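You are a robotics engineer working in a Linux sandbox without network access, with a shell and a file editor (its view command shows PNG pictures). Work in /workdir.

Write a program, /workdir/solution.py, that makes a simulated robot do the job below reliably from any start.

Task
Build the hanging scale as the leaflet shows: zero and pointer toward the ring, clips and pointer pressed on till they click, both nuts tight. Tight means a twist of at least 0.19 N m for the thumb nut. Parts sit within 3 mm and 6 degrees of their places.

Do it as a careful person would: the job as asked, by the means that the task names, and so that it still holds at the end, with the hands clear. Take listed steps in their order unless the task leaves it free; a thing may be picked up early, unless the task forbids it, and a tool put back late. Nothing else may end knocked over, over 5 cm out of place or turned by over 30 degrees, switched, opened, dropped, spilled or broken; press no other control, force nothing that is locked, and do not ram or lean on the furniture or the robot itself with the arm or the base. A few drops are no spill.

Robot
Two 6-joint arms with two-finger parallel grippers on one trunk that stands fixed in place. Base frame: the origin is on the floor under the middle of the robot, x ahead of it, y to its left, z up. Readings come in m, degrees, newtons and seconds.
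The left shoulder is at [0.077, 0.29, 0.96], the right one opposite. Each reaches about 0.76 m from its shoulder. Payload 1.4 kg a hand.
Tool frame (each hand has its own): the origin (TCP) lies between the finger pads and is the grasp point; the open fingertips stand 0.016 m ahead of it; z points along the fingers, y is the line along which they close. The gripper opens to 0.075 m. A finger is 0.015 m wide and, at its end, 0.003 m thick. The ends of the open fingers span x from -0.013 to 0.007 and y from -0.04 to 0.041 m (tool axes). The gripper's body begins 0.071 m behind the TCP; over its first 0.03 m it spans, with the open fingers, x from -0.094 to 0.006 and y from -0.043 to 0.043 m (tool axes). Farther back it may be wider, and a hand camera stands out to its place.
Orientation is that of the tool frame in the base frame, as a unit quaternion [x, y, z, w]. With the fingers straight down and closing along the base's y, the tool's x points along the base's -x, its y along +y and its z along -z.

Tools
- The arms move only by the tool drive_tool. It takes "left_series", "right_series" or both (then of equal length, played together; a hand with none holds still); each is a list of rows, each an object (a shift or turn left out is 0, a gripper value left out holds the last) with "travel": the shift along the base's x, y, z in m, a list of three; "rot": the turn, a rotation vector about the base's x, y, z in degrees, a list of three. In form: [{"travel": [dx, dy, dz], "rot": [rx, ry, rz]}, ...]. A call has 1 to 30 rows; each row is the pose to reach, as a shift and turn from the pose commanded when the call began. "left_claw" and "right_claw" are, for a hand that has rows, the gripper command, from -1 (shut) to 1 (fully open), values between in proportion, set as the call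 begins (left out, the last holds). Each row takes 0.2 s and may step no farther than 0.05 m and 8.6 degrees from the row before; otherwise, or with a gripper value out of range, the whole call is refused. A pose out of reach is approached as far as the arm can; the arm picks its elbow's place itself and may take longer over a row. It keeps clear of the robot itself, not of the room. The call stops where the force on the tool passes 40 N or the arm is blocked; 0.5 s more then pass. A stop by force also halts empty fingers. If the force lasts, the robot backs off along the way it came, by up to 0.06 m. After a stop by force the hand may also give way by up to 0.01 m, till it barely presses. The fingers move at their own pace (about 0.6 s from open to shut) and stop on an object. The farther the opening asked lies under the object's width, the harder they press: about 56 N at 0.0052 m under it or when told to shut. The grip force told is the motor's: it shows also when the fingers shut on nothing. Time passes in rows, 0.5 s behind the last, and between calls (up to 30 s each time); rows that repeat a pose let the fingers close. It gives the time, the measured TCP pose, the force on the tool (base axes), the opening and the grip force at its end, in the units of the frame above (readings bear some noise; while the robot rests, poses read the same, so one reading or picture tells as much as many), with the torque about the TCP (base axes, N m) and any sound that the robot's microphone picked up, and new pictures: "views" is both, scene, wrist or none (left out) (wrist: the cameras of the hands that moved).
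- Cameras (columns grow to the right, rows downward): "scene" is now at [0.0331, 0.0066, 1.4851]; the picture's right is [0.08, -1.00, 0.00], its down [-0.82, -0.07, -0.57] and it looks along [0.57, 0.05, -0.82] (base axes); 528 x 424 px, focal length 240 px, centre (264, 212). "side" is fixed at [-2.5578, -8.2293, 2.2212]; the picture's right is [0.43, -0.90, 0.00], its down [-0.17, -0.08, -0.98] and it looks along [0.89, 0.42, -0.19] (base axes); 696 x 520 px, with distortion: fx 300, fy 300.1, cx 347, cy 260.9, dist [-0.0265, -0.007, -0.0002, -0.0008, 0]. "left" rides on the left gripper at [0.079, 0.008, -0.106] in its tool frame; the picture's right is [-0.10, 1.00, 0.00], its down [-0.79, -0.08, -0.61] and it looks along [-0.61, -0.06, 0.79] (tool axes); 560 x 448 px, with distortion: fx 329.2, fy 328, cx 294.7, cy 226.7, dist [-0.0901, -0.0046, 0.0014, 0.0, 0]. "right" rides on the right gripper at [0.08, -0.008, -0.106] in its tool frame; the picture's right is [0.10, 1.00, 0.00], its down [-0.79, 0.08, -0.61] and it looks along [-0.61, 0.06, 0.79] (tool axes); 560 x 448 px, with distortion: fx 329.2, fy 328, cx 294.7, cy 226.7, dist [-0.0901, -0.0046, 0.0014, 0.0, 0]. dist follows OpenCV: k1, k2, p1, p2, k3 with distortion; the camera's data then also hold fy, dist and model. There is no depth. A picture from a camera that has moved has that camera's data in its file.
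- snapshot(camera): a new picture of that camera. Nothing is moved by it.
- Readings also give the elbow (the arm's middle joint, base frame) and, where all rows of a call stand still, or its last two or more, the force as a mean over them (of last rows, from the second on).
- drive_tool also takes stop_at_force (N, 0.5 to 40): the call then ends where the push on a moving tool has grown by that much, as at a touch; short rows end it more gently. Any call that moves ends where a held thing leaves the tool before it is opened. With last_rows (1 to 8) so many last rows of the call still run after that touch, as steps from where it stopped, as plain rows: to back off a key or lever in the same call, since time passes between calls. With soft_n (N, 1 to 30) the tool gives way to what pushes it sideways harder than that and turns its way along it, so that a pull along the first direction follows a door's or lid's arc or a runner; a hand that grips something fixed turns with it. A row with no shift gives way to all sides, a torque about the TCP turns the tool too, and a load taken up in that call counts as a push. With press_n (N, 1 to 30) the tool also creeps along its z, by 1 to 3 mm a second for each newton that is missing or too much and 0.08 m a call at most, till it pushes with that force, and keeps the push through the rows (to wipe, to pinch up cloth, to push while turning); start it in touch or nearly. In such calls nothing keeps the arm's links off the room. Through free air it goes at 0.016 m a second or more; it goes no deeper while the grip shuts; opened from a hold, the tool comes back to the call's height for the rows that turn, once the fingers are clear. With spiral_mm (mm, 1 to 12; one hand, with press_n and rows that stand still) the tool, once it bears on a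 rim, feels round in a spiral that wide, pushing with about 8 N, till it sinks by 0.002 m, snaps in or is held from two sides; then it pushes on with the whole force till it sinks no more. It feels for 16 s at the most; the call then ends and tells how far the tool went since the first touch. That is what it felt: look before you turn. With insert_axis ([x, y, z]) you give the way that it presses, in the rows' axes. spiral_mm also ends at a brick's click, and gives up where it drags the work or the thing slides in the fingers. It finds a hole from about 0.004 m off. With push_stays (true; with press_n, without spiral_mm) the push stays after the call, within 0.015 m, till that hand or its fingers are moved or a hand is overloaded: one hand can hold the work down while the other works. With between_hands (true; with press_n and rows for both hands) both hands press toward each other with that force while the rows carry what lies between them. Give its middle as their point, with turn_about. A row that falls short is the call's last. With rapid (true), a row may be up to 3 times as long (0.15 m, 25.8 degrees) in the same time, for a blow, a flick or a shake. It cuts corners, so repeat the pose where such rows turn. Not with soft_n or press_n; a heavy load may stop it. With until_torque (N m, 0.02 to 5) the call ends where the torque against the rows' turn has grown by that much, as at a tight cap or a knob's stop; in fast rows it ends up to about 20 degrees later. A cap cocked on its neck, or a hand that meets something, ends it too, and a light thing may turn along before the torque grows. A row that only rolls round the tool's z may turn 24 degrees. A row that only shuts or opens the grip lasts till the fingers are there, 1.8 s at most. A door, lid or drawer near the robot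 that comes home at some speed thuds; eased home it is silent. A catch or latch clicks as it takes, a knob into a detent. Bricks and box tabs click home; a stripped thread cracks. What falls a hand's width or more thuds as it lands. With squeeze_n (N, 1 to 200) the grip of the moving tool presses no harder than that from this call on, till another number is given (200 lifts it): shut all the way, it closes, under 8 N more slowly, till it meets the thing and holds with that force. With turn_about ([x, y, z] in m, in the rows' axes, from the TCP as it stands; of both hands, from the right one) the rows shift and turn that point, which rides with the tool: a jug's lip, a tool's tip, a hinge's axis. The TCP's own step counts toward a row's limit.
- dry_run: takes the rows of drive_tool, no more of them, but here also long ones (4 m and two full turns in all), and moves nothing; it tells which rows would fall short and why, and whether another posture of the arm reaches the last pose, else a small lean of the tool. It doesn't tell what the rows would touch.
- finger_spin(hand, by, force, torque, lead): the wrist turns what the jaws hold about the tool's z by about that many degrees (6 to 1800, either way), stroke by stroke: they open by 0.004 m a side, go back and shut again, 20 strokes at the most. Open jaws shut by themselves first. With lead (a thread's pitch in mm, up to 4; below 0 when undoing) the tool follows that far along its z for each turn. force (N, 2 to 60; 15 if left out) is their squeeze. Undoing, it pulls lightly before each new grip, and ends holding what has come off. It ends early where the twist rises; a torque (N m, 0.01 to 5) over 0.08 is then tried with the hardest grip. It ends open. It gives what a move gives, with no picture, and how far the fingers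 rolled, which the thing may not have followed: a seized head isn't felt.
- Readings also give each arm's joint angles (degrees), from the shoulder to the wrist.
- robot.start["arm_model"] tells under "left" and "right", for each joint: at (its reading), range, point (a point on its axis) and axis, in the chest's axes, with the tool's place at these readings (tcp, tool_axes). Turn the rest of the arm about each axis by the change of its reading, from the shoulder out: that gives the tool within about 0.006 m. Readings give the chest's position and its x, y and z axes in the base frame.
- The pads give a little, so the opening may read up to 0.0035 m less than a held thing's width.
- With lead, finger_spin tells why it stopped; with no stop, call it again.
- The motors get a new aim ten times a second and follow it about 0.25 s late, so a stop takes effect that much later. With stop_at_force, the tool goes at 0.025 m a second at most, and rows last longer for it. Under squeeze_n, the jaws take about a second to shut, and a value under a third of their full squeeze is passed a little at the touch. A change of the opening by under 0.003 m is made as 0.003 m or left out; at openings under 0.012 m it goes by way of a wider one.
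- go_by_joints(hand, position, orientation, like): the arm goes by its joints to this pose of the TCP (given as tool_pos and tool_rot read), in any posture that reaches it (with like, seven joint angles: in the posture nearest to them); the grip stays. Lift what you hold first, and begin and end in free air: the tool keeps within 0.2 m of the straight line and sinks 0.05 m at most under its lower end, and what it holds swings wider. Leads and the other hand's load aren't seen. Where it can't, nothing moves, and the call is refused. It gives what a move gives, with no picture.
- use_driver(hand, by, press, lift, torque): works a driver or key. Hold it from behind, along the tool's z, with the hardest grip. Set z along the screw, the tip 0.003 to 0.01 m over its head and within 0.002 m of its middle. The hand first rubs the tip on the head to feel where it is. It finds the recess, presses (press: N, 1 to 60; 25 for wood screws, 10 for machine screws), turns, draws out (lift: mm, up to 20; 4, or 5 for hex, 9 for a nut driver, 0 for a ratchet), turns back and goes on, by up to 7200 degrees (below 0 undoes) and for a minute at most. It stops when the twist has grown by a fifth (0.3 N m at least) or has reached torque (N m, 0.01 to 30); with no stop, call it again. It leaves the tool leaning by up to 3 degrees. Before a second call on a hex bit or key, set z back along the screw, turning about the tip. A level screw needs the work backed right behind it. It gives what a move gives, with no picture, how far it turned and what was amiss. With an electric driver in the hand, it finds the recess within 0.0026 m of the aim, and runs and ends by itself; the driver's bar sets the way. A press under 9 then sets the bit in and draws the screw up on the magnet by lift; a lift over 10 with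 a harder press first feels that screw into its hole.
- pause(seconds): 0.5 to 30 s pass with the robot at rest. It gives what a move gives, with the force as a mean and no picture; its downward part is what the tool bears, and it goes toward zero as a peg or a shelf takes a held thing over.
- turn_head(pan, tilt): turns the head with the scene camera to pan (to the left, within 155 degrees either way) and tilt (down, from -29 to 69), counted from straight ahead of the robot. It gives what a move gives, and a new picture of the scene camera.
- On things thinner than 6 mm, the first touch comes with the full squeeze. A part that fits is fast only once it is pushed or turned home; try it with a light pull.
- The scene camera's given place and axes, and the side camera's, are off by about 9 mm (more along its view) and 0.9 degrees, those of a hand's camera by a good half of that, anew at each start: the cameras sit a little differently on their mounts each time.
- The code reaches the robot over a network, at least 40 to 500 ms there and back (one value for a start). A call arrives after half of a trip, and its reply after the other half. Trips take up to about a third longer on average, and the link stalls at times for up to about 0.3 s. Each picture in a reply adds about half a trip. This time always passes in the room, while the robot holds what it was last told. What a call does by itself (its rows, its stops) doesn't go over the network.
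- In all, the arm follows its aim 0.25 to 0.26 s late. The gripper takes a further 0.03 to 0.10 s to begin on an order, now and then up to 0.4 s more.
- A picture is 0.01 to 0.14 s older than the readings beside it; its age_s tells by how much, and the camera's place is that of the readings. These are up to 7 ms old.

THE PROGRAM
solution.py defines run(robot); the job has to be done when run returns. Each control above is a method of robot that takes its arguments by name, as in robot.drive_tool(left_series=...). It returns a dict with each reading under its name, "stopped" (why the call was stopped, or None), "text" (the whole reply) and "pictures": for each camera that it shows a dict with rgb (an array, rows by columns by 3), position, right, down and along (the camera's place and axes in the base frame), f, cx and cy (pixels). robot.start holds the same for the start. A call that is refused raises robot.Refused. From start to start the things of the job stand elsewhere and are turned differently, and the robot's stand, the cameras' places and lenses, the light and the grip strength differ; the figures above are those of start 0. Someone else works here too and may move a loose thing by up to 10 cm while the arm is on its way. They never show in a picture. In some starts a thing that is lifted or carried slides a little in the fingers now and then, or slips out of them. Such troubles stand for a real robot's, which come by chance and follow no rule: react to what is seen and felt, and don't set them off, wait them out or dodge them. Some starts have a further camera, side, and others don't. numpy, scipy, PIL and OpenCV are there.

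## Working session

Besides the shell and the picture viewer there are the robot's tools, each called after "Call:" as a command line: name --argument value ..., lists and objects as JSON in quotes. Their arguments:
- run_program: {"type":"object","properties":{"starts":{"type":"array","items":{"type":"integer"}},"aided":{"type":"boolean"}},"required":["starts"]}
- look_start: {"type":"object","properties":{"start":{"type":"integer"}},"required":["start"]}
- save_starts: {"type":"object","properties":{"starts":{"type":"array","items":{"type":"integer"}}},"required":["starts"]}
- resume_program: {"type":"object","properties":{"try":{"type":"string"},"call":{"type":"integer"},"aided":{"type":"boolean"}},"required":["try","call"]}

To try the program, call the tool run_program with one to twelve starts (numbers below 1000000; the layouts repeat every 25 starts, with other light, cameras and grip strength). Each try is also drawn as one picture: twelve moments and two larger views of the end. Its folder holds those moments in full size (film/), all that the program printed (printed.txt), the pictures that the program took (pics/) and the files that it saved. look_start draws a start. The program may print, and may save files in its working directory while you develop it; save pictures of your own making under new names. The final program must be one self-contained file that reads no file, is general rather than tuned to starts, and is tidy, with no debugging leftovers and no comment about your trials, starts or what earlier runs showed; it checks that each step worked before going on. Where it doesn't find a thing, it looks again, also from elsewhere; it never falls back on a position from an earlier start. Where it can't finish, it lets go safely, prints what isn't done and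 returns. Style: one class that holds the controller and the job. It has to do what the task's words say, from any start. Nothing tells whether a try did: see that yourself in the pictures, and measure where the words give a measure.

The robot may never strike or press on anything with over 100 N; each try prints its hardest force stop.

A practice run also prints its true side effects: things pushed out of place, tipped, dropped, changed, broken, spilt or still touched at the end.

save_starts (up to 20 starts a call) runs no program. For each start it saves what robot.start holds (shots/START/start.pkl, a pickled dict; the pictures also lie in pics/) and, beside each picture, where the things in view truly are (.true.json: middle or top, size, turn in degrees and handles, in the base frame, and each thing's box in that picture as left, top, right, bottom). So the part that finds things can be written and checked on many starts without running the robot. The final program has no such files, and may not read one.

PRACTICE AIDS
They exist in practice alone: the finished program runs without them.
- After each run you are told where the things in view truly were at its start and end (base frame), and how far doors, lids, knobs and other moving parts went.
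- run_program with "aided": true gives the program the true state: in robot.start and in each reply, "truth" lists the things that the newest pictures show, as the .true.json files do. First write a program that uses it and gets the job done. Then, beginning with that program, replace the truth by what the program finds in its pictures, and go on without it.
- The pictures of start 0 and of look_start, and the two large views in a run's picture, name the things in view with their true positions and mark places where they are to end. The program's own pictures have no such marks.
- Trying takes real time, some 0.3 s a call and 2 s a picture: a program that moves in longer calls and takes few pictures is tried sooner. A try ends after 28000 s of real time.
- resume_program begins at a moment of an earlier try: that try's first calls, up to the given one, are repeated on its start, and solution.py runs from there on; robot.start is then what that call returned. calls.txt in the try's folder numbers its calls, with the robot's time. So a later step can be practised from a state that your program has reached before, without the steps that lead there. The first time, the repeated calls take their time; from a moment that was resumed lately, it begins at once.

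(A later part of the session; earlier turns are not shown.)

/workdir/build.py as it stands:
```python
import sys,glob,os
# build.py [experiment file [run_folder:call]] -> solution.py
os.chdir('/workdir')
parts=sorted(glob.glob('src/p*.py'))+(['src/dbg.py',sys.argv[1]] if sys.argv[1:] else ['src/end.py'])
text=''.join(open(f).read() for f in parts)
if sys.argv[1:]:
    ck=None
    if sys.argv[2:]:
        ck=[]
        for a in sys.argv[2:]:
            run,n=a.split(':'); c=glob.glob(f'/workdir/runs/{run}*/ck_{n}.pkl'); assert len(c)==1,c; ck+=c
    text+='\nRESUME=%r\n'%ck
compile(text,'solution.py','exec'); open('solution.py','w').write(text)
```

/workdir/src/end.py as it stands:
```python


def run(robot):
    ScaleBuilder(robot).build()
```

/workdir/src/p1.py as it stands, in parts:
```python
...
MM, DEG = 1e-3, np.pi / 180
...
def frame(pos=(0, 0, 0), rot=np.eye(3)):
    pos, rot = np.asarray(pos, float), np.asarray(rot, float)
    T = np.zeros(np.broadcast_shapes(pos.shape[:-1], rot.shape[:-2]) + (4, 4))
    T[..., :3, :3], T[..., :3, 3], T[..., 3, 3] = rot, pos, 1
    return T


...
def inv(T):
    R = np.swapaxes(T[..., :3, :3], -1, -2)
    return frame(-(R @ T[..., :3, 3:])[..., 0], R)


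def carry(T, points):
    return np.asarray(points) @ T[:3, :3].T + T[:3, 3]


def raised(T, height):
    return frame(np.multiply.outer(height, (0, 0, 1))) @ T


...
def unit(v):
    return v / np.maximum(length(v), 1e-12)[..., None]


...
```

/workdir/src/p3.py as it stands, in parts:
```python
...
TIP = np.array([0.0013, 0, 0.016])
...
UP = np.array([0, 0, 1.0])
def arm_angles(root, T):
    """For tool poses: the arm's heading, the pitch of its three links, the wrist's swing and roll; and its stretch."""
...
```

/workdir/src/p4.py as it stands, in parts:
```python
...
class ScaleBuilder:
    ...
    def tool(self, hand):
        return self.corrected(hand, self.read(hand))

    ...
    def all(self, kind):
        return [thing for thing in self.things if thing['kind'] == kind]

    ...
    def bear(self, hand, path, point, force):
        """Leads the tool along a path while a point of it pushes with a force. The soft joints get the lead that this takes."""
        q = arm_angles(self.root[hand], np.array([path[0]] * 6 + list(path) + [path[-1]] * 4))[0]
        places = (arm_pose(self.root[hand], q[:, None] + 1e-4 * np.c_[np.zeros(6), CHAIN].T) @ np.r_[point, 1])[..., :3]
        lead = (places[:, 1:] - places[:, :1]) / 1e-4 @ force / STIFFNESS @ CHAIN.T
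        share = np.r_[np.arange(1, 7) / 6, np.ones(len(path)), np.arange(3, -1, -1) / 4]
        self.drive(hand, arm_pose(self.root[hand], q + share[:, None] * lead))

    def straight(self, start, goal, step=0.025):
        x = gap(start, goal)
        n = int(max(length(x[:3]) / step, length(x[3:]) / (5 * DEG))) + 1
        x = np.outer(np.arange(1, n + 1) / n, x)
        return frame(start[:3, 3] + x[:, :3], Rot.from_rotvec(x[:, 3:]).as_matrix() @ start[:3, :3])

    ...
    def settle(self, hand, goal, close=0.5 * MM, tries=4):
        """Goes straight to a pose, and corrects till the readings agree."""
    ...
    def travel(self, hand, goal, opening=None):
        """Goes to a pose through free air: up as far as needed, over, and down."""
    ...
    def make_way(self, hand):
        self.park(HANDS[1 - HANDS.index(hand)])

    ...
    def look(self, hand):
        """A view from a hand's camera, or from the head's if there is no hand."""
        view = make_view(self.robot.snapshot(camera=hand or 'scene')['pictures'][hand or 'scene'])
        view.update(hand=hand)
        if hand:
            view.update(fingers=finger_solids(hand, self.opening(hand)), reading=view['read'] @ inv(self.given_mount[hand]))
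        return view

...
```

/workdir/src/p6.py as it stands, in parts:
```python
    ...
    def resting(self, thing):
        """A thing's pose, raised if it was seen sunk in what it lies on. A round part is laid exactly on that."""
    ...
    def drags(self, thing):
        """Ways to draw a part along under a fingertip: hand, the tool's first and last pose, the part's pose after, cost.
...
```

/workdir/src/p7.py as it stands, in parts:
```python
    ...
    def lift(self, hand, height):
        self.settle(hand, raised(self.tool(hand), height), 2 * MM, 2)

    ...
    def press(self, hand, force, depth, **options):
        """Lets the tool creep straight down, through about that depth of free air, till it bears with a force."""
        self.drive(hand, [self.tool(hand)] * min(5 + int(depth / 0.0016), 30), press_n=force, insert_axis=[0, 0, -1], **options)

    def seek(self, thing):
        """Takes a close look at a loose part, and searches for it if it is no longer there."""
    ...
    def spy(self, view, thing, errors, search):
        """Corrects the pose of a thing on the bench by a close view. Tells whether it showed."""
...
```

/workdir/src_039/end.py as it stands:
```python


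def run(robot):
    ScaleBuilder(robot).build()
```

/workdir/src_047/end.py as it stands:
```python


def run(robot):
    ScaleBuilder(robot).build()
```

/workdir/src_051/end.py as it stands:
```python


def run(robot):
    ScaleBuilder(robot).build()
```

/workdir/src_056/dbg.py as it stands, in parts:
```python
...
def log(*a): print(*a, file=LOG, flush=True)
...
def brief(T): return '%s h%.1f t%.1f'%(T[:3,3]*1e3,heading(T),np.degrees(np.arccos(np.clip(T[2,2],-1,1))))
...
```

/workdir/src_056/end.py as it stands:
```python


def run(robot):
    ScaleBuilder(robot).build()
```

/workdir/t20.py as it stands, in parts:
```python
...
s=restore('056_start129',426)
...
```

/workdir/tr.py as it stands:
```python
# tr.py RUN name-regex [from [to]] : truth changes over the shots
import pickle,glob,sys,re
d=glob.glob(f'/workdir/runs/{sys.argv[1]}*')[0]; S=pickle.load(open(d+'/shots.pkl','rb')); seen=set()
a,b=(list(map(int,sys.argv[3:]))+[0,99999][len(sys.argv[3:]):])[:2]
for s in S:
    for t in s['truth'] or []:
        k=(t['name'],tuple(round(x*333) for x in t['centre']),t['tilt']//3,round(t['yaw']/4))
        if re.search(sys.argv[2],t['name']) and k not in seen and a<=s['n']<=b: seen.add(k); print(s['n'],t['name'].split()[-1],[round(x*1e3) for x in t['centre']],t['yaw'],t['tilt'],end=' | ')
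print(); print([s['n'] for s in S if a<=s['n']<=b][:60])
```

```bash
cd /workdir && cat > exp/flip.py <<'E'
def experiment(s):
    kind='nut'; thing=max(s.all(kind),key=lambda t:t['T'][0,3])
    s.seek(thing); s.seek(thing); T=s.resting(thing); log('rest',brief(T),T[:3,2])
    ways=list(s.drags(thing)); log(len(ways))
    hand,first,last,after,c=min(ways,key=lambda w:w[4]); log(brief(first),'stretch',arm_angles(s.root[hand],first)[1]*1e3,first[:3,1])
    before=thing['T']; s.make_way(hand); s.travel(hand,raised(first,.025),0)
    s.spy(s.look(hand),thing,(8,2,1,5),30)
    first=frame(carry(thing['T'] @ inv(before), first[:3, 3]) - first[:3, 3])@first; d=unit(thing['T'][:3,2]*(1,1,0))
    for h in (.008,MM): s.settle(hand,raised(first,h),MM,2)
    s.look(hand); s.press(hand,2,.004); s.look(hand)
    for n in range(4):
        a=s.tool(hand); s.bear(hand,[a,*s.straight(a,frame(d*.006)@a,.003)],TIP,3*d-3*UP); s.look(hand)
    s.lift(hand,.03); s.seek(thing)
E
python build.py exp/flip.py 056_start130:157
```

```text
(no output)
```

Call:
resume_program --try "runs/056_start130" --call 157 --aided true

```text
start 130: the program ran to its end; ended at 398 s after 25 calls; force stops 0; side effects: none; picture: runs/061_start130/film.png
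truly, at the start (base frame, m): ring hanger middle [0.492, -0.31, 0.748], turned -88.0 degrees; hook bar middle [0.732, -0.233, 0.748], turned -112.0 degrees; coil spring middle [0.472, -0.121, 0.746], turned 52.0 degrees; coil spring middle [0.521, -0.202, 0.746], turned -98.0 degrees; brass pinion middle [0.52, 0.195, 0.778], turned -90.0 degrees; bearing bridge middle [0.507, 0.345, 0.76], turned -89.0 degrees; scale dial middle [0.724, -0.463, 0.745], turned 54.0 degrees; glazed cover middle [0.711, 0.366, 0.755], turned 104.0 degrees; scale pointer middle [0.541, -0.474, 0.746], turned 106.0 degrees; push clip middle [0.483, 0.225, 0.754], turned 131.0 degrees; thumb nut middle [0.75, 0.072, 0.753], turned -46.0 degrees; push clip middle [0.468, 0.501, 0.746], turned -165.0 degrees; thumb nut middle [0.48, -0.017, 0.753], turned 128.0 degrees
truly, at the end (base frame, m): ring hanger middle [0.466, -0.467, 0.748], turned -60.0 degrees; hook bar middle [0.732, -0.233, 0.748], turned -112.0 degrees; coil spring middle [0.472, -0.121, 0.746], turned 52.0 degrees; coil spring middle [0.436, -0.012, 0.746], turned 30.0 degrees; brass pinion middle [0.52, 0.195, 0.778], turned -90.0 degrees; bearing bridge middle [0.507, 0.345, 0.76], turned -89.0 degrees; scale dial middle [0.724, -0.463, 0.745], turned 54.0 degrees; glazed cover middle [0.711, 0.366, 0.755], turned 104.0 degrees; scale pointer middle [0.541, -0.474, 0.746], turned 106.0 degrees; thumb nut middle [0.756, 0.073, 0.751], turned 5.0 degrees; thumb nut middle [0.48, -0.017, 0.753], turned 128.0 degrees; leaflet middle [0.973, 0.076, 0.873], turned -100.0 degrees; scale case middle [0.461, -0.276, 0.773], turned -76.0 degrees
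11 views, clock 398 calls 182 cpu 3 MB 157
```

```bash
cd /workdir && cut -c1-190 runs/061_start130/log.txt | grep -v "^> seek" | head -30;  python tr.py 061_start130 nut 130 260 | tr '|' '\n' | grep -v "nut \[[345]" | tr '\n' '|'
```

```text
add nut [750.   71.5 751.8] h-136.4 t90.7 #162
add nut [750.3  70.  752. ] h-136.3 t90.3 #164
rest [761.7  58.  752.5] h-136.3 t90.0 [-0.7  0.7  0. ]
7
[735.1  86.  778.3] h-92.5 t127.0 stretch 507.8752757762204 [-0.5  0.4 -0.8]
  see #166 l nut 0.89 71 [1.2 3.  0.4 0.2 0.2 1.4]
  call 170 drive_tool {'press_n': 2} l [741.   84.6 775.2] F [-0.5 -0.9  3.4] w 0.0 41.8 
  bear 172 [-2.1  2.1 -3. ] moved [ 1.5 -1.1  0.8 -0.6 -0.5 -0. ] F [ 9.6 -2.8 -1. ] 
  bear 174 [-2.1  2.1 -3. ] moved [ 1.  -1.3 -0.1 -0.2 -0.3  0.1] F [ 7.3 -2.3 -1.8] 
  bear 176 [-2.1  2.1 -3. ] moved [-3.9  3.6 -5.9  0.6  1.5  0.4] F [2.8 0.4 1.3] 
  bear 178 [-2.1  2.1 -3. ] moved [-4.8  3.4 -9.6  1.2  1.4 -0.1] F [ 5.8 -1.3 -2.8] 
add nut [755.5  70.5 751.2] h-144.4 t71.6 #182
160 nut [750, 72, 753] -46.0 90 | 171 nut [754, 73, 751] 7.0 78 | 173 nut [753, 74, 752] 35.0 87 | 175 nut [752, 75, 753] 45.0 90 | 177 nut [756, 73, 751] 5.0 71 | |[160, 162, 164, 166, 169, 171, 173, 175, 177, 179, 182]|
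```

```bash
cd /workdir && ls && wc -l src/*.py
```

```text
__pycache__
adds.py
aimerr.py
base.py
bias.py
build.py
calib.pkl
calib.py
calib2.py
caseT.pkl
cl.py
cov.py
crop.py
det.py
dev.py
dims.py
dry.py
dt.py
e1.py
ed.py
ed.tmp.py
ed10.py
ed11.py
ed6.py
ed7.py
ed8.py
ed9.py
exp
ffit.py
fitall.py
grid.py
hold.py
kin.py
lg.py
models.py
mont.py
nl.py
nut.py
o1.txt
o2.txt
o3.txt
off.py
ov.py
p8_old.py
params.pkl
pc.py
pics
pin.py
refit.py
replay.py
runs
shapefit.py
shots
showstep.py
slides.py
solution.py
src
src_039
src_047
src_051
src_056
st.py
start0
sub.py
t.py
t1.py
t10.py
t11.py
t12.py
t13.py
t14.py
t15.py
t16.py
t17.py
t18.py
t19.py
t2.py
t20.py
t21.py
t22.py
t23.py
t3.py
t4.py
t5.py
t6.py
t7.py
t8.py
t9.py
tile.py
tilts.py
tr.py
tv.py
v
vis.py
why.py
zoom.py
   124 src/dbg.py
     4 src/end.py
   384 src/p1.py
   233 src/p2.py
   133 src/p3.py
   315 src/p4.py
   254 src/p5.py
   257 src/p6.py
   356 src/p7.py
   326 src/p8.py
  2386 total
```

```bash
cd /workdir && cat src/p6.py
```

```text
    # ------------------------------------------------------------ planning

    def room(self, kind, tools, H, spare):
        """The cost of the gripper's nearness to things, for tool poses (rows) of each grasp (columns); nan: not asked for."""
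        cost, widths = np.full(tools.shape[:2], np.inf), self.grasps[kind]['width']
        tight, loose = cv2.dilate(H, disc(1)), cv2.dilate(H, disc(4))
        for width in np.unique(widths):
            points, asked = gripper_points(max(width + spare, 13 * MM)), np.isfinite(tools[..., 0, 0]) & (widths == width)
            asked[asked] = clearance(tight, tools[asked], points) > 0
            margin = clearance(loose, tools[asked], points - np.outer(points[:, 2] < -0.03, (0, 0, -0.006)))
            cost[asked] = 1.5 * (margin < 0)
        return cost

    def handling(self, kind, poses, H):
        """The cost of taking or leaving a part in these poses, by pose, hand and grasp."""
        tools = poses[:, None] @ self.grasps[kind]['tool']
        cost = np.stack([np.maximum(self.strain(hand, tools), self.strain(hand, raised(tools, 0.02))) for hand in HANDS], 1)
        cost += (np.maximum(slant(tools, GAZE) - 55, 0)[:, None] / 20) ** 2 + self.grasps[kind]['cost'] / 2
        tools[np.isinf(cost).all(1) | (tools[..., 2, 2] > -0.5)] = np.nan
        cost += (np.abs(poses[:, None, None, 1, 3]) - 0.45).clip(0) / 0.1
        cost += 4 * ~self.top[square(np.nan_to_num(tools[:, None, :, :2, 3]))] * (kind != 'case')
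        return cost + self.room(kind, tools, H, SPARE)[:, None]

    def seat_room(self, kind, seat):
        """The cost, apart from the arms, of each grasp for fitting a part; by its alike poses in the case."""
        place, before = frame((0.5, 0, 0)), ORDER[:[k for k, _ in ORDER].index(kind) + (kind in ('spring', 'clip', 'nut'))]
        H = height_map([(SHAPES['case'], place)] + [(SHAPES[k], place @ SEATS[k][i]) for k, i in before if (k, i) != (kind, seat)], 0)
        poses = alike(kind, SEATS[kind][seat])
        tools = poses[:, None] @ self.grasps[kind]['tool']
        tilt = slant(tools, UP)
        glancing = np.maximum(slant(tools, GAZE) - (62 if kind == 'cover' else 37), 0)
        if kind == 'nut':
            glancing += np.maximum(slant(tools, GAZE) - 14, 0) / 2
        cost = (glancing / 8) ** 2 + (tilt / (15 if kind in CLICKING else 25)) ** 2 + self.grasps[kind]['cost'] / 2
        tools[tilt > 40] = np.nan
        return poses, cost + self.room(kind, place @ tools, H, 6 * MM)

    def seating(self, kind, seat, cases):
        """The cost of fitting a part, by the case's pose, the part's alike pose, hand and grasp."""
        if (kind, seat) not in self.seats:
            self.seats[kind, seat] = self.seat_room(kind, seat)
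        poses, fixed = self.seats[kind, seat]
        i, g = np.nonzero(np.isfinite(fixed))
        tools, cost = cases[:, None] @ (poses[i] @ self.grasps[kind]['tool'][g]), np.full((len(cases), len(poses), 2, fixed.shape[1]), np.inf, np.float32)
        for k, hand in enumerate(HANDS):
            cost[:, i, k, g] = fixed[i, g] + 3.5 * self.strain(hand, raised(tools, 0.025))
        return cost

    def spinning(self, index, cases):
        """The cost of turning a nut on its stud, by the case's pose, hand, length of stroke and first pose."""
        strain = np.stack([self.strain(hand, cases[:, None] @ SEATS['nut'][index] @ SPINS) for hand in HANDS], 1)
        return np.stack([np.mean([np.roll(strain, -k, 2) for k in range(n + 1)], 0) + 16 / n - 1 for n in STROKES], 2)

    def resting(self, thing):
        """A thing's pose, raised if it was seen sunk in what it lies on. A round part is laid exactly on that."""
        kind, T = thing['kind'], thing['T']
        if kind not in ROUND:
            points = carry(T, FLESH[kind][FLESH[kind][:, 2] < MM]) if kind == 'bridge' else carry(T, POINTS[kind])
            sunk = np.median(self.ground()[cells(points[:, :2])] - points[:, 2]) * (kind == 'bridge')
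            return raised(T, max(0, self.bench - points[:, 2].min(), sunk * (sunk < 10 * MM)))
        T = tilted(kind, T, min(ROUND[kind], key=lambda rest: abs(rest - np.arccos(T[2, 2].clip(-1, 1)) / DEG)))
        sunk = np.median(self.ground()[cells(footprint(kind, T))]) - carry(T, POINTS[kind])[:, 2].min()
        return raised(T, sunk) if -7 * MM < sunk < 12 * MM else thing['T']

    def inward(self):
        """For each square of the chart, how far it lies from the bench's edge."""
        return cv2.distanceTransform(np.uint8(self.top), cv2.DIST_L2, 3) * 4 * CELL

    def reaches(self, xy):
        return np.array([length(xy - self.root[hand][:2]) for hand in HANDS])

    def facing(self, hand, point):
        """The turn from straight ahead to where a point lies for an arm."""
        return turn('z', np.degrees(np.arctan2(*(point - self.root[hand])[1::-1])))

    def free_places(self, kind, rest, H):
        """Poses in which a part can be put down on the bench with room around it: some for each hand, some for both."""
        wide, inward = kind in HANDLES, self.inward()
        bare = np.uint8((self.bare | wide & (inward < 0.02)) & (H[cells(CHART)] < self.bench + MM))
        room = cv2.distanceTransform(bare, cv2.DIST_L2, 3) * 4 * CELL
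        grid = CHART[::2, ::4][(inward[::2, ::4] > (0.055 if wide else 0.045)) & (self.reaches(CHART[::2, ::4]).min(0) < 0.58)]
        i, j = square(grid[:, None] + footprint(kind, rest))
        free = (room[i, j].min(1) > 0.014) & (self.top[i, j].mean(1) > 0.72 if wide else inward[i, j].min(1) > 0.02)
        merit, picked = np.minimum(room[i, j].min(1), 0.05) - 0.3 * (np.abs(grid[:, 1]) - 0.45).clip(0), np.zeros((0, 2))
        for most, reach in zip((4, 9, 14), (self.reaches(grid).max(0), *self.reaches(grid))):
            for xy in grid[free][np.argsort((0.3 * np.abs(reach - 0.39) - merit)[free])]:
                if len(picked) < most and (length(picked - xy) > 0.055).all():
                    picked = np.vstack([picked, xy])
        return frame(np.c_[picked, np.full(len(picked), self.bench)]) @ rest

    def stopovers(self, kind, H):
        """Poses on the bench where a part can change hands or grasps: each as its alike poses, and their handling costs."""
        H, stops = cv2.dilate(np.maximum(H, height_map([(SITE, self.site)] + self.kept, 0)), disc(2)), []
        for rest in rests(kind, 30):
            poses = np.array([alike(kind, T) for T in self.free_places(kind, rest, H)])
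            if len(poses):
                cost = self.handling(kind, poses.reshape(-1, 4, 4), H)
                stops += zip(poses, np.float32(cost).reshape(*poses.shape[:2], *cost.shape[1:]))
        return stops

    def route(self, thing, final, direct=True, without=()):
        """The first move of the best way to the final costs (by hand and grasp): its cost, hand, grasp, and the part's
        pose before and after; the last is None if the move is the final one."""
        kind, H = thing['kind'], self.terrain([thing, *without])
        poses = alike(kind, self.resting(thing))
        first, via, straight = self.handling(kind, poses, H) + thing['misses'], final + np.inf, final + (0 if direct else np.inf)
        if kind != 'case' and (first + straight).min() > first.min() + final.min() + STOPOVER:
            stops = self.stopovers(kind, H)
            through = np.array([cost.min(0) for _, cost in stops]).reshape(-1, *final.shape)
            for _ in range(3 if kind in ROUND else 2):
                rest = (through + np.minimum(final, via)).min((1, 2)) + STOPOVER
                via = (through + rest[:, None, None]).min(0, initial=np.inf)
        total = first + np.minimum(straight, via)
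        i, hand, grasp = np.unravel_index(total.argmin(), total.shape)
        goal = None
        if via[hand, grasp] < straight[hand, grasp]:
            goals, costs = stops[(through[:, hand, grasp] + rest).argmin()]
            goal = goals[costs[:, hand, grasp].argmin()]
        return total.min(), HANDS[hand], grasp, poses[i], goal

    def in_the_way(self, thing, spots):
        """Whether a loose part lies too near to the scale, for each of some poses of the case."""
        x, y = np.abs((inv(spots) @ np.pad(footprint(thing['kind'], thing['T']), ((0, 0), (0, 2)), constant_values=1).T)[:, :2]).swapaxes(0, 1)
        return ((np.hypot(x, y) < 0.108) | (x < 0.03) & (y < 0.152) | (y < 0.032) & (x < 0.138)).any(1)

    def work_spot(self, steps):
        """The pose of the case on the bench that suits these steps best."""
        loose = self.loose()
        H = self.terrain(loose + [self.case])
        grid = CHART[::2, ::4][self.inward()[::2, ::4] > 0.06]
        grid = grid[(self.reaches(grid).min(0) < 0.52) & (self.reaches(grid).max(0) < 0.7)]
        grid = grid[self.level() | (length(grid - self.case['T'][:2, 3]) > 0.19)]
        spots = (frame(np.c_[grid, np.full(len(grid), self.bench)])[:, None] @ turn('z', np.arange(0, 360, 15))).reshape(-1, 4, 4)
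        shape = np.vstack([POINTS['case']] + [carry(SEATS[kind][0], POINTS[kind]) for kind in ('hook bar', 'hanger')])
        spots = spots[clearance(cv2.dilate(H, disc(7)), spots, shape[length(shape[:, :2]) > 0.084] + 0.5 * MM * UP) > 0]
        cost = (0.085 - self.inward()[square(spots[:, :2, 3])]).clip(0) / 0.012
        cost += CLEARING * sum(self.in_the_way(thing, spots) for thing in loose)
        for kind, seat in steps:
            takes = [self.handling(kind, alike(kind, self.resting(t)), H).min(0) for t in loose if t['kind'] == kind]
            take = takes[seat % len(takes)]
            take = np.minimum(take - min(take.min(), 99), STOPOVER + 2)
            for n in range(0, len(spots), 100):
                some = spots[n:n + 100]
                cost[n:n + 100] += np.minimum((self.seating(kind, seat, some) + take).min((1, 2, 3)), 99)
                if kind == 'nut':
                    stud = (some @ SEATS[kind][seat])[:, :2, 3]
                    overhang = cv2.distanceTransform(np.uint8(~self.top), cv2.DIST_L2, 3)[square(stud)] * 4 * CELL
                    cost[n:n + 100] += np.minimum(self.spinning(seat, some).min((1, 2, 3)), 30) + overhang / 0.02
        best = np.argsort(cost)[:400]
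        cost = cost[best] + (self.handling('case', self.resting(self.case)[None], H) + self.handling('case', spots[best], H)).min((1, 2))
        if not np.isfinite(cost.min(initial=np.inf)):
            raise RuntimeError('there is no place to work at')
        return spots[best[cost.argmin()]]

    def nips(self, thing):
        """Ways to close the fingers round a small part however it lies, even aslant: cost, hand, tool pose and opening."""
        kind, T, H, ground = thing['kind'], self.resting(thing), self.terrain([thing]), self.ground()
        centre, tall, tight, loose = middle(kind, T), np.ptp(carry(T, POINTS[kind])[:, 2]), cv2.dilate(H, disc(1)), cv2.dilate(H, disc(4))
        for hand, short in product(HANDS, (0, 0.15, 0.3, 0.45) if kind == 'nut' else (0, 0.15)):
            tools = self.facing(hand, centre) @ PRODS
            line = unit(tools[:, :3, 1] * (1, 1, 0))
            span, along = line @ (carry(T, POINTS[kind]) - centre).T, np.abs(line @ T[:3, 2])
            tools[:, :3, 3] = centre + line * (span.max(1) + span.min(1))[:, None] / 2 - tools[:, :3, :3] @ (TIP + (short * tall - 3 * MM) * UP)
            openings = np.ptp(span, axis=1) + SPARE
            aslant = np.abs(tools[:, 2, 1]) * (openings - 7 * MM) / tall
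            cost = 3 * np.maximum(self.strain(hand, tools), self.strain(hand, raised(tools, 0.025))) + (slant(tools, UP) / 45) ** 2
            cost += np.where(aslant < 0.82, 12 * aslant ** 2, np.inf) + 30 * short ** 2 + 12 * along * (1 - along)
            for k in np.argsort(cost)[:min(np.isfinite(cost).sum(), 150)]:
                points = gripper_points(openings[k], 6)
                tool = raised(tools[k:k + 1], max(MM - clearance(ground, tools[k:k + 1], points[points[:, 2] > 0])[0], 0))
                if clearance(tight, tool, points)[0] > 0:
                    yield cost[k] + 1.5 * (clearance(loose, tool, points)[0] < 0), hand, tool[0], openings[k]

    def landing(self, thing, hand, tool, opening):
        """A pose, at the same slant as this one, in which the tool can set a nipped part down in easy reach; or None."""
        kind, T = thing['kind'], self.resting(thing)
        H = cv2.dilate(np.maximum(self.terrain([thing]), height_map([(SITE, self.site)] + self.kept, 0)), disc(6))
        rest = frame(-np.r_[middle(kind, T)[:2], carry(T, POINTS[kind])[:, 2].min()]) @ T
        places = self.free_places(kind, rest, H) @ inv(rest)
        tools = (places[:, None] @ turn('z', np.arange(0, 360, 15)) @ rest @ inv(T) @ tool).reshape(-1, 4, 4)
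        cost = self.strain(hand, tools) + 20 * np.abs(self.reaches(tools[:, :2, 3]).min(0) - 0.4)
        cost[clearance(H, tools, gripper_points(opening)) < 0] = np.inf
        return tools[cost.argmin()] if np.isfinite(cost).any() else None

    def rakes(self, thing):
        """Ways to pull a small part in under fingers that slant over it, as drags() gives them. One that rolls follows half the way."""
        kind, T, H, points = thing['kind'], self.resting(thing), cv2.dilate(self.terrain([thing]), disc(1)), gripper_points(0, 2)
        own, top = height_map([(SHAPES[kind], T)], self.bench), carry(T, POINTS[kind])
        top, centre = top[top[:, 2] > top[:, 2].max() - 2.5 * MM], middle(kind, T)
        for hand, beyond in product(HANDS, (12 * MM, 8 * MM, 4 * MM)):
            tools = self.facing(hand, centre) @ PRODS
            tools = tools[(slant(tools, UP) > 45) & (np.abs(tools[:, 2, :2]).min(1) < 0.25)]
            ways = unit(tools[:, :3, 2] * (1, 1, 0))
            far = top.mean(0) + ways * ((ways @ (top - top.mean(0)).T).max(1, keepdims=True) + beyond)
            tools[:, :3, 3] = far - tools[:, :3, :3] @ (TIP - (3 * MM, 0, 0))
            tools = raised(tools, -clearance(own, tools, points))
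            cost = 3 * self.strain(hand, tools) + 10 * np.abs(tools[:, 2, :2]).min(1) - beyond / (2 * MM) + 8
            for k in np.nonzero(np.isfinite(cost))[0]:
                rolls = length(np.cross(T[:3, 2] * (1, 1, 0), ways[k])) > 0.7
                for way in (2 * beyond + 6 * MM,) if rolls else (0.02, 0.035, 0.05):
                    path, after = frame(np.outer(np.linspace(0, -way, 8), ways[k])) @ tools[k], frame(-ways[k] * way / (1 + rolls)) @ T
                    if clearance(H, path, points).min() > 0 and (H[cells(footprint(kind, after))] < own.max() - 0.01).all():
                        yield hand, path[0], path[-1], after, cost[k]

    def drags(self, thing):
        """Ways to draw a part along under a fingertip: hand, the tool's first and last pose, the part's pose after, cost.

        A bridge that leans on something is drawn off it."""
        kind, T = thing['kind'], self.resting(thing)
        H, slope, leaning = cv2.dilate(self.terrain([thing]), disc(3)), unit(T[:3, 2] * (1, 1, 0) + 1e-9), kind == 'bridge' and T[2, 2] < 0.95
        if leaning:
            T = frame((*middle(kind, T)[:2], carry(T, POINTS[kind])[:, 2].min())) @ turn('z', heading(T))
        own = height_map([(SHAPES[kind][:1 if kind == 'spring' else None], T)], self.bench)
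        wide, points = cv2.dilate(H, disc(5)), gripper_points(0)
        wide += np.where(wide > self.bench + MM, 8 * MM, 2 * MM)
        tips, body, margin = points[points[:, 2] > 0.011], points[points[:, 2] < -0.053], 0.03 if kind in ROUND else 0.05

        def risk(tools):
            return np.where(clearance(H, tools, points) > 0, 4.0 * (clearance(wide, tools, body) < 0), np.inf)

        def crowded(pose):
            return (H[cells(footprint(kind, pose))] > carry(T, POINTS[kind])[:, 2].min() + 3 * MM).mean()

        handles = carry(T, EYES if kind == 'spring' else np.unique([p[:3] for p in PINCHES[kind] + HANDLES.get(kind, [])], axis=0) * MM)
        handles[:, 2] = np.maximum(cv2.dilate(own, disc(3)), self.ground() + 1.5 * MM)[cells(handles[:, :2])]
        for hand in HANDS:
            for handle in handles[length(handles - self.root[hand]) < 0.8]:
                tools, way = self.facing(hand, handle) @ PRODS, heading(self.facing(hand, handle))
                lows = tips @ np.swapaxes(tools[:, :3, :3], 1, 2)
                low = lows[..., 2] < lows[..., 2].min(1, keepdims=True) + MM
                tools[:, :3, 3] = handle - (lows * low[..., None]).sum(1) / low.sum(1)[:, None]
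                cost = self.strain(hand, tools) + (slant(tools, UP) / 45) ** 2 + 5 * sum(length(p - handle) < 0.025 for p in thing['drawn'])
                tools, cost = tools[np.isfinite(cost)], cost[np.isfinite(cost)]
                near = np.where(clearance(own, tools, points) > -1.5 * MM, risk(tools), np.inf)
                order = np.argsort(cost + near)[:min(np.isfinite(near).sum(), 12)]
                tools, cost, near = tools[order], cost[order], near[order]
                for angle in np.radians(way + 180 + np.arange(-90, 91, 22.5)) if len(tools) else ():
                    step, after, at, worst = 0.015 * np.array([np.cos(angle), np.sin(angle), 0]), T, handle, near
                    if leaning and step @ slope > 0.013:
                        yield hand, tools[0], frame(step) @ tools[0], frame(step) @ T, cost[0] + near[0]
                    for n in () if leaning else range(1, 11):
                        after, at, ends = trailed(kind, after, at, step), at + step, frame(n * step) @ tools
                        worst = np.where(np.isfinite(self.strain(hand, ends)), np.maximum(worst, risk(ends)), np.inf)
                        if np.isinf(worst).all() or crowded(after) > crowded(T) * (n < 3) or not self.on_bench(middle(kind, after), margin):
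                            break
                        if n % 2 == 0 and not crowded(after):
                            k = (cost + worst).argmin()
                            yield hand, tools[k], ends[k], after, cost[k] + worst[k] + 0.1 * n

    def remoteness(self, H):
        """For each square of the chart, how far a part has to be drawn from there, round obstacles, to be in easy reach."""
        steps = np.where(cv2.dilate(H[cells(CHART)], disc(6)) > self.bench + 3 * MM, 4, 1) * 4 * CELL
        far = np.where(self.reaches(CHART).min(0) < 0.56, 0, 9.0)
        for _ in range(80):
            far = np.minimum(far, np.minimum(cv2.erode(far, disc(1)) + steps, cv2.erode(far, np.ones((3, 3))) + 1.4 * steps))
        return far
```

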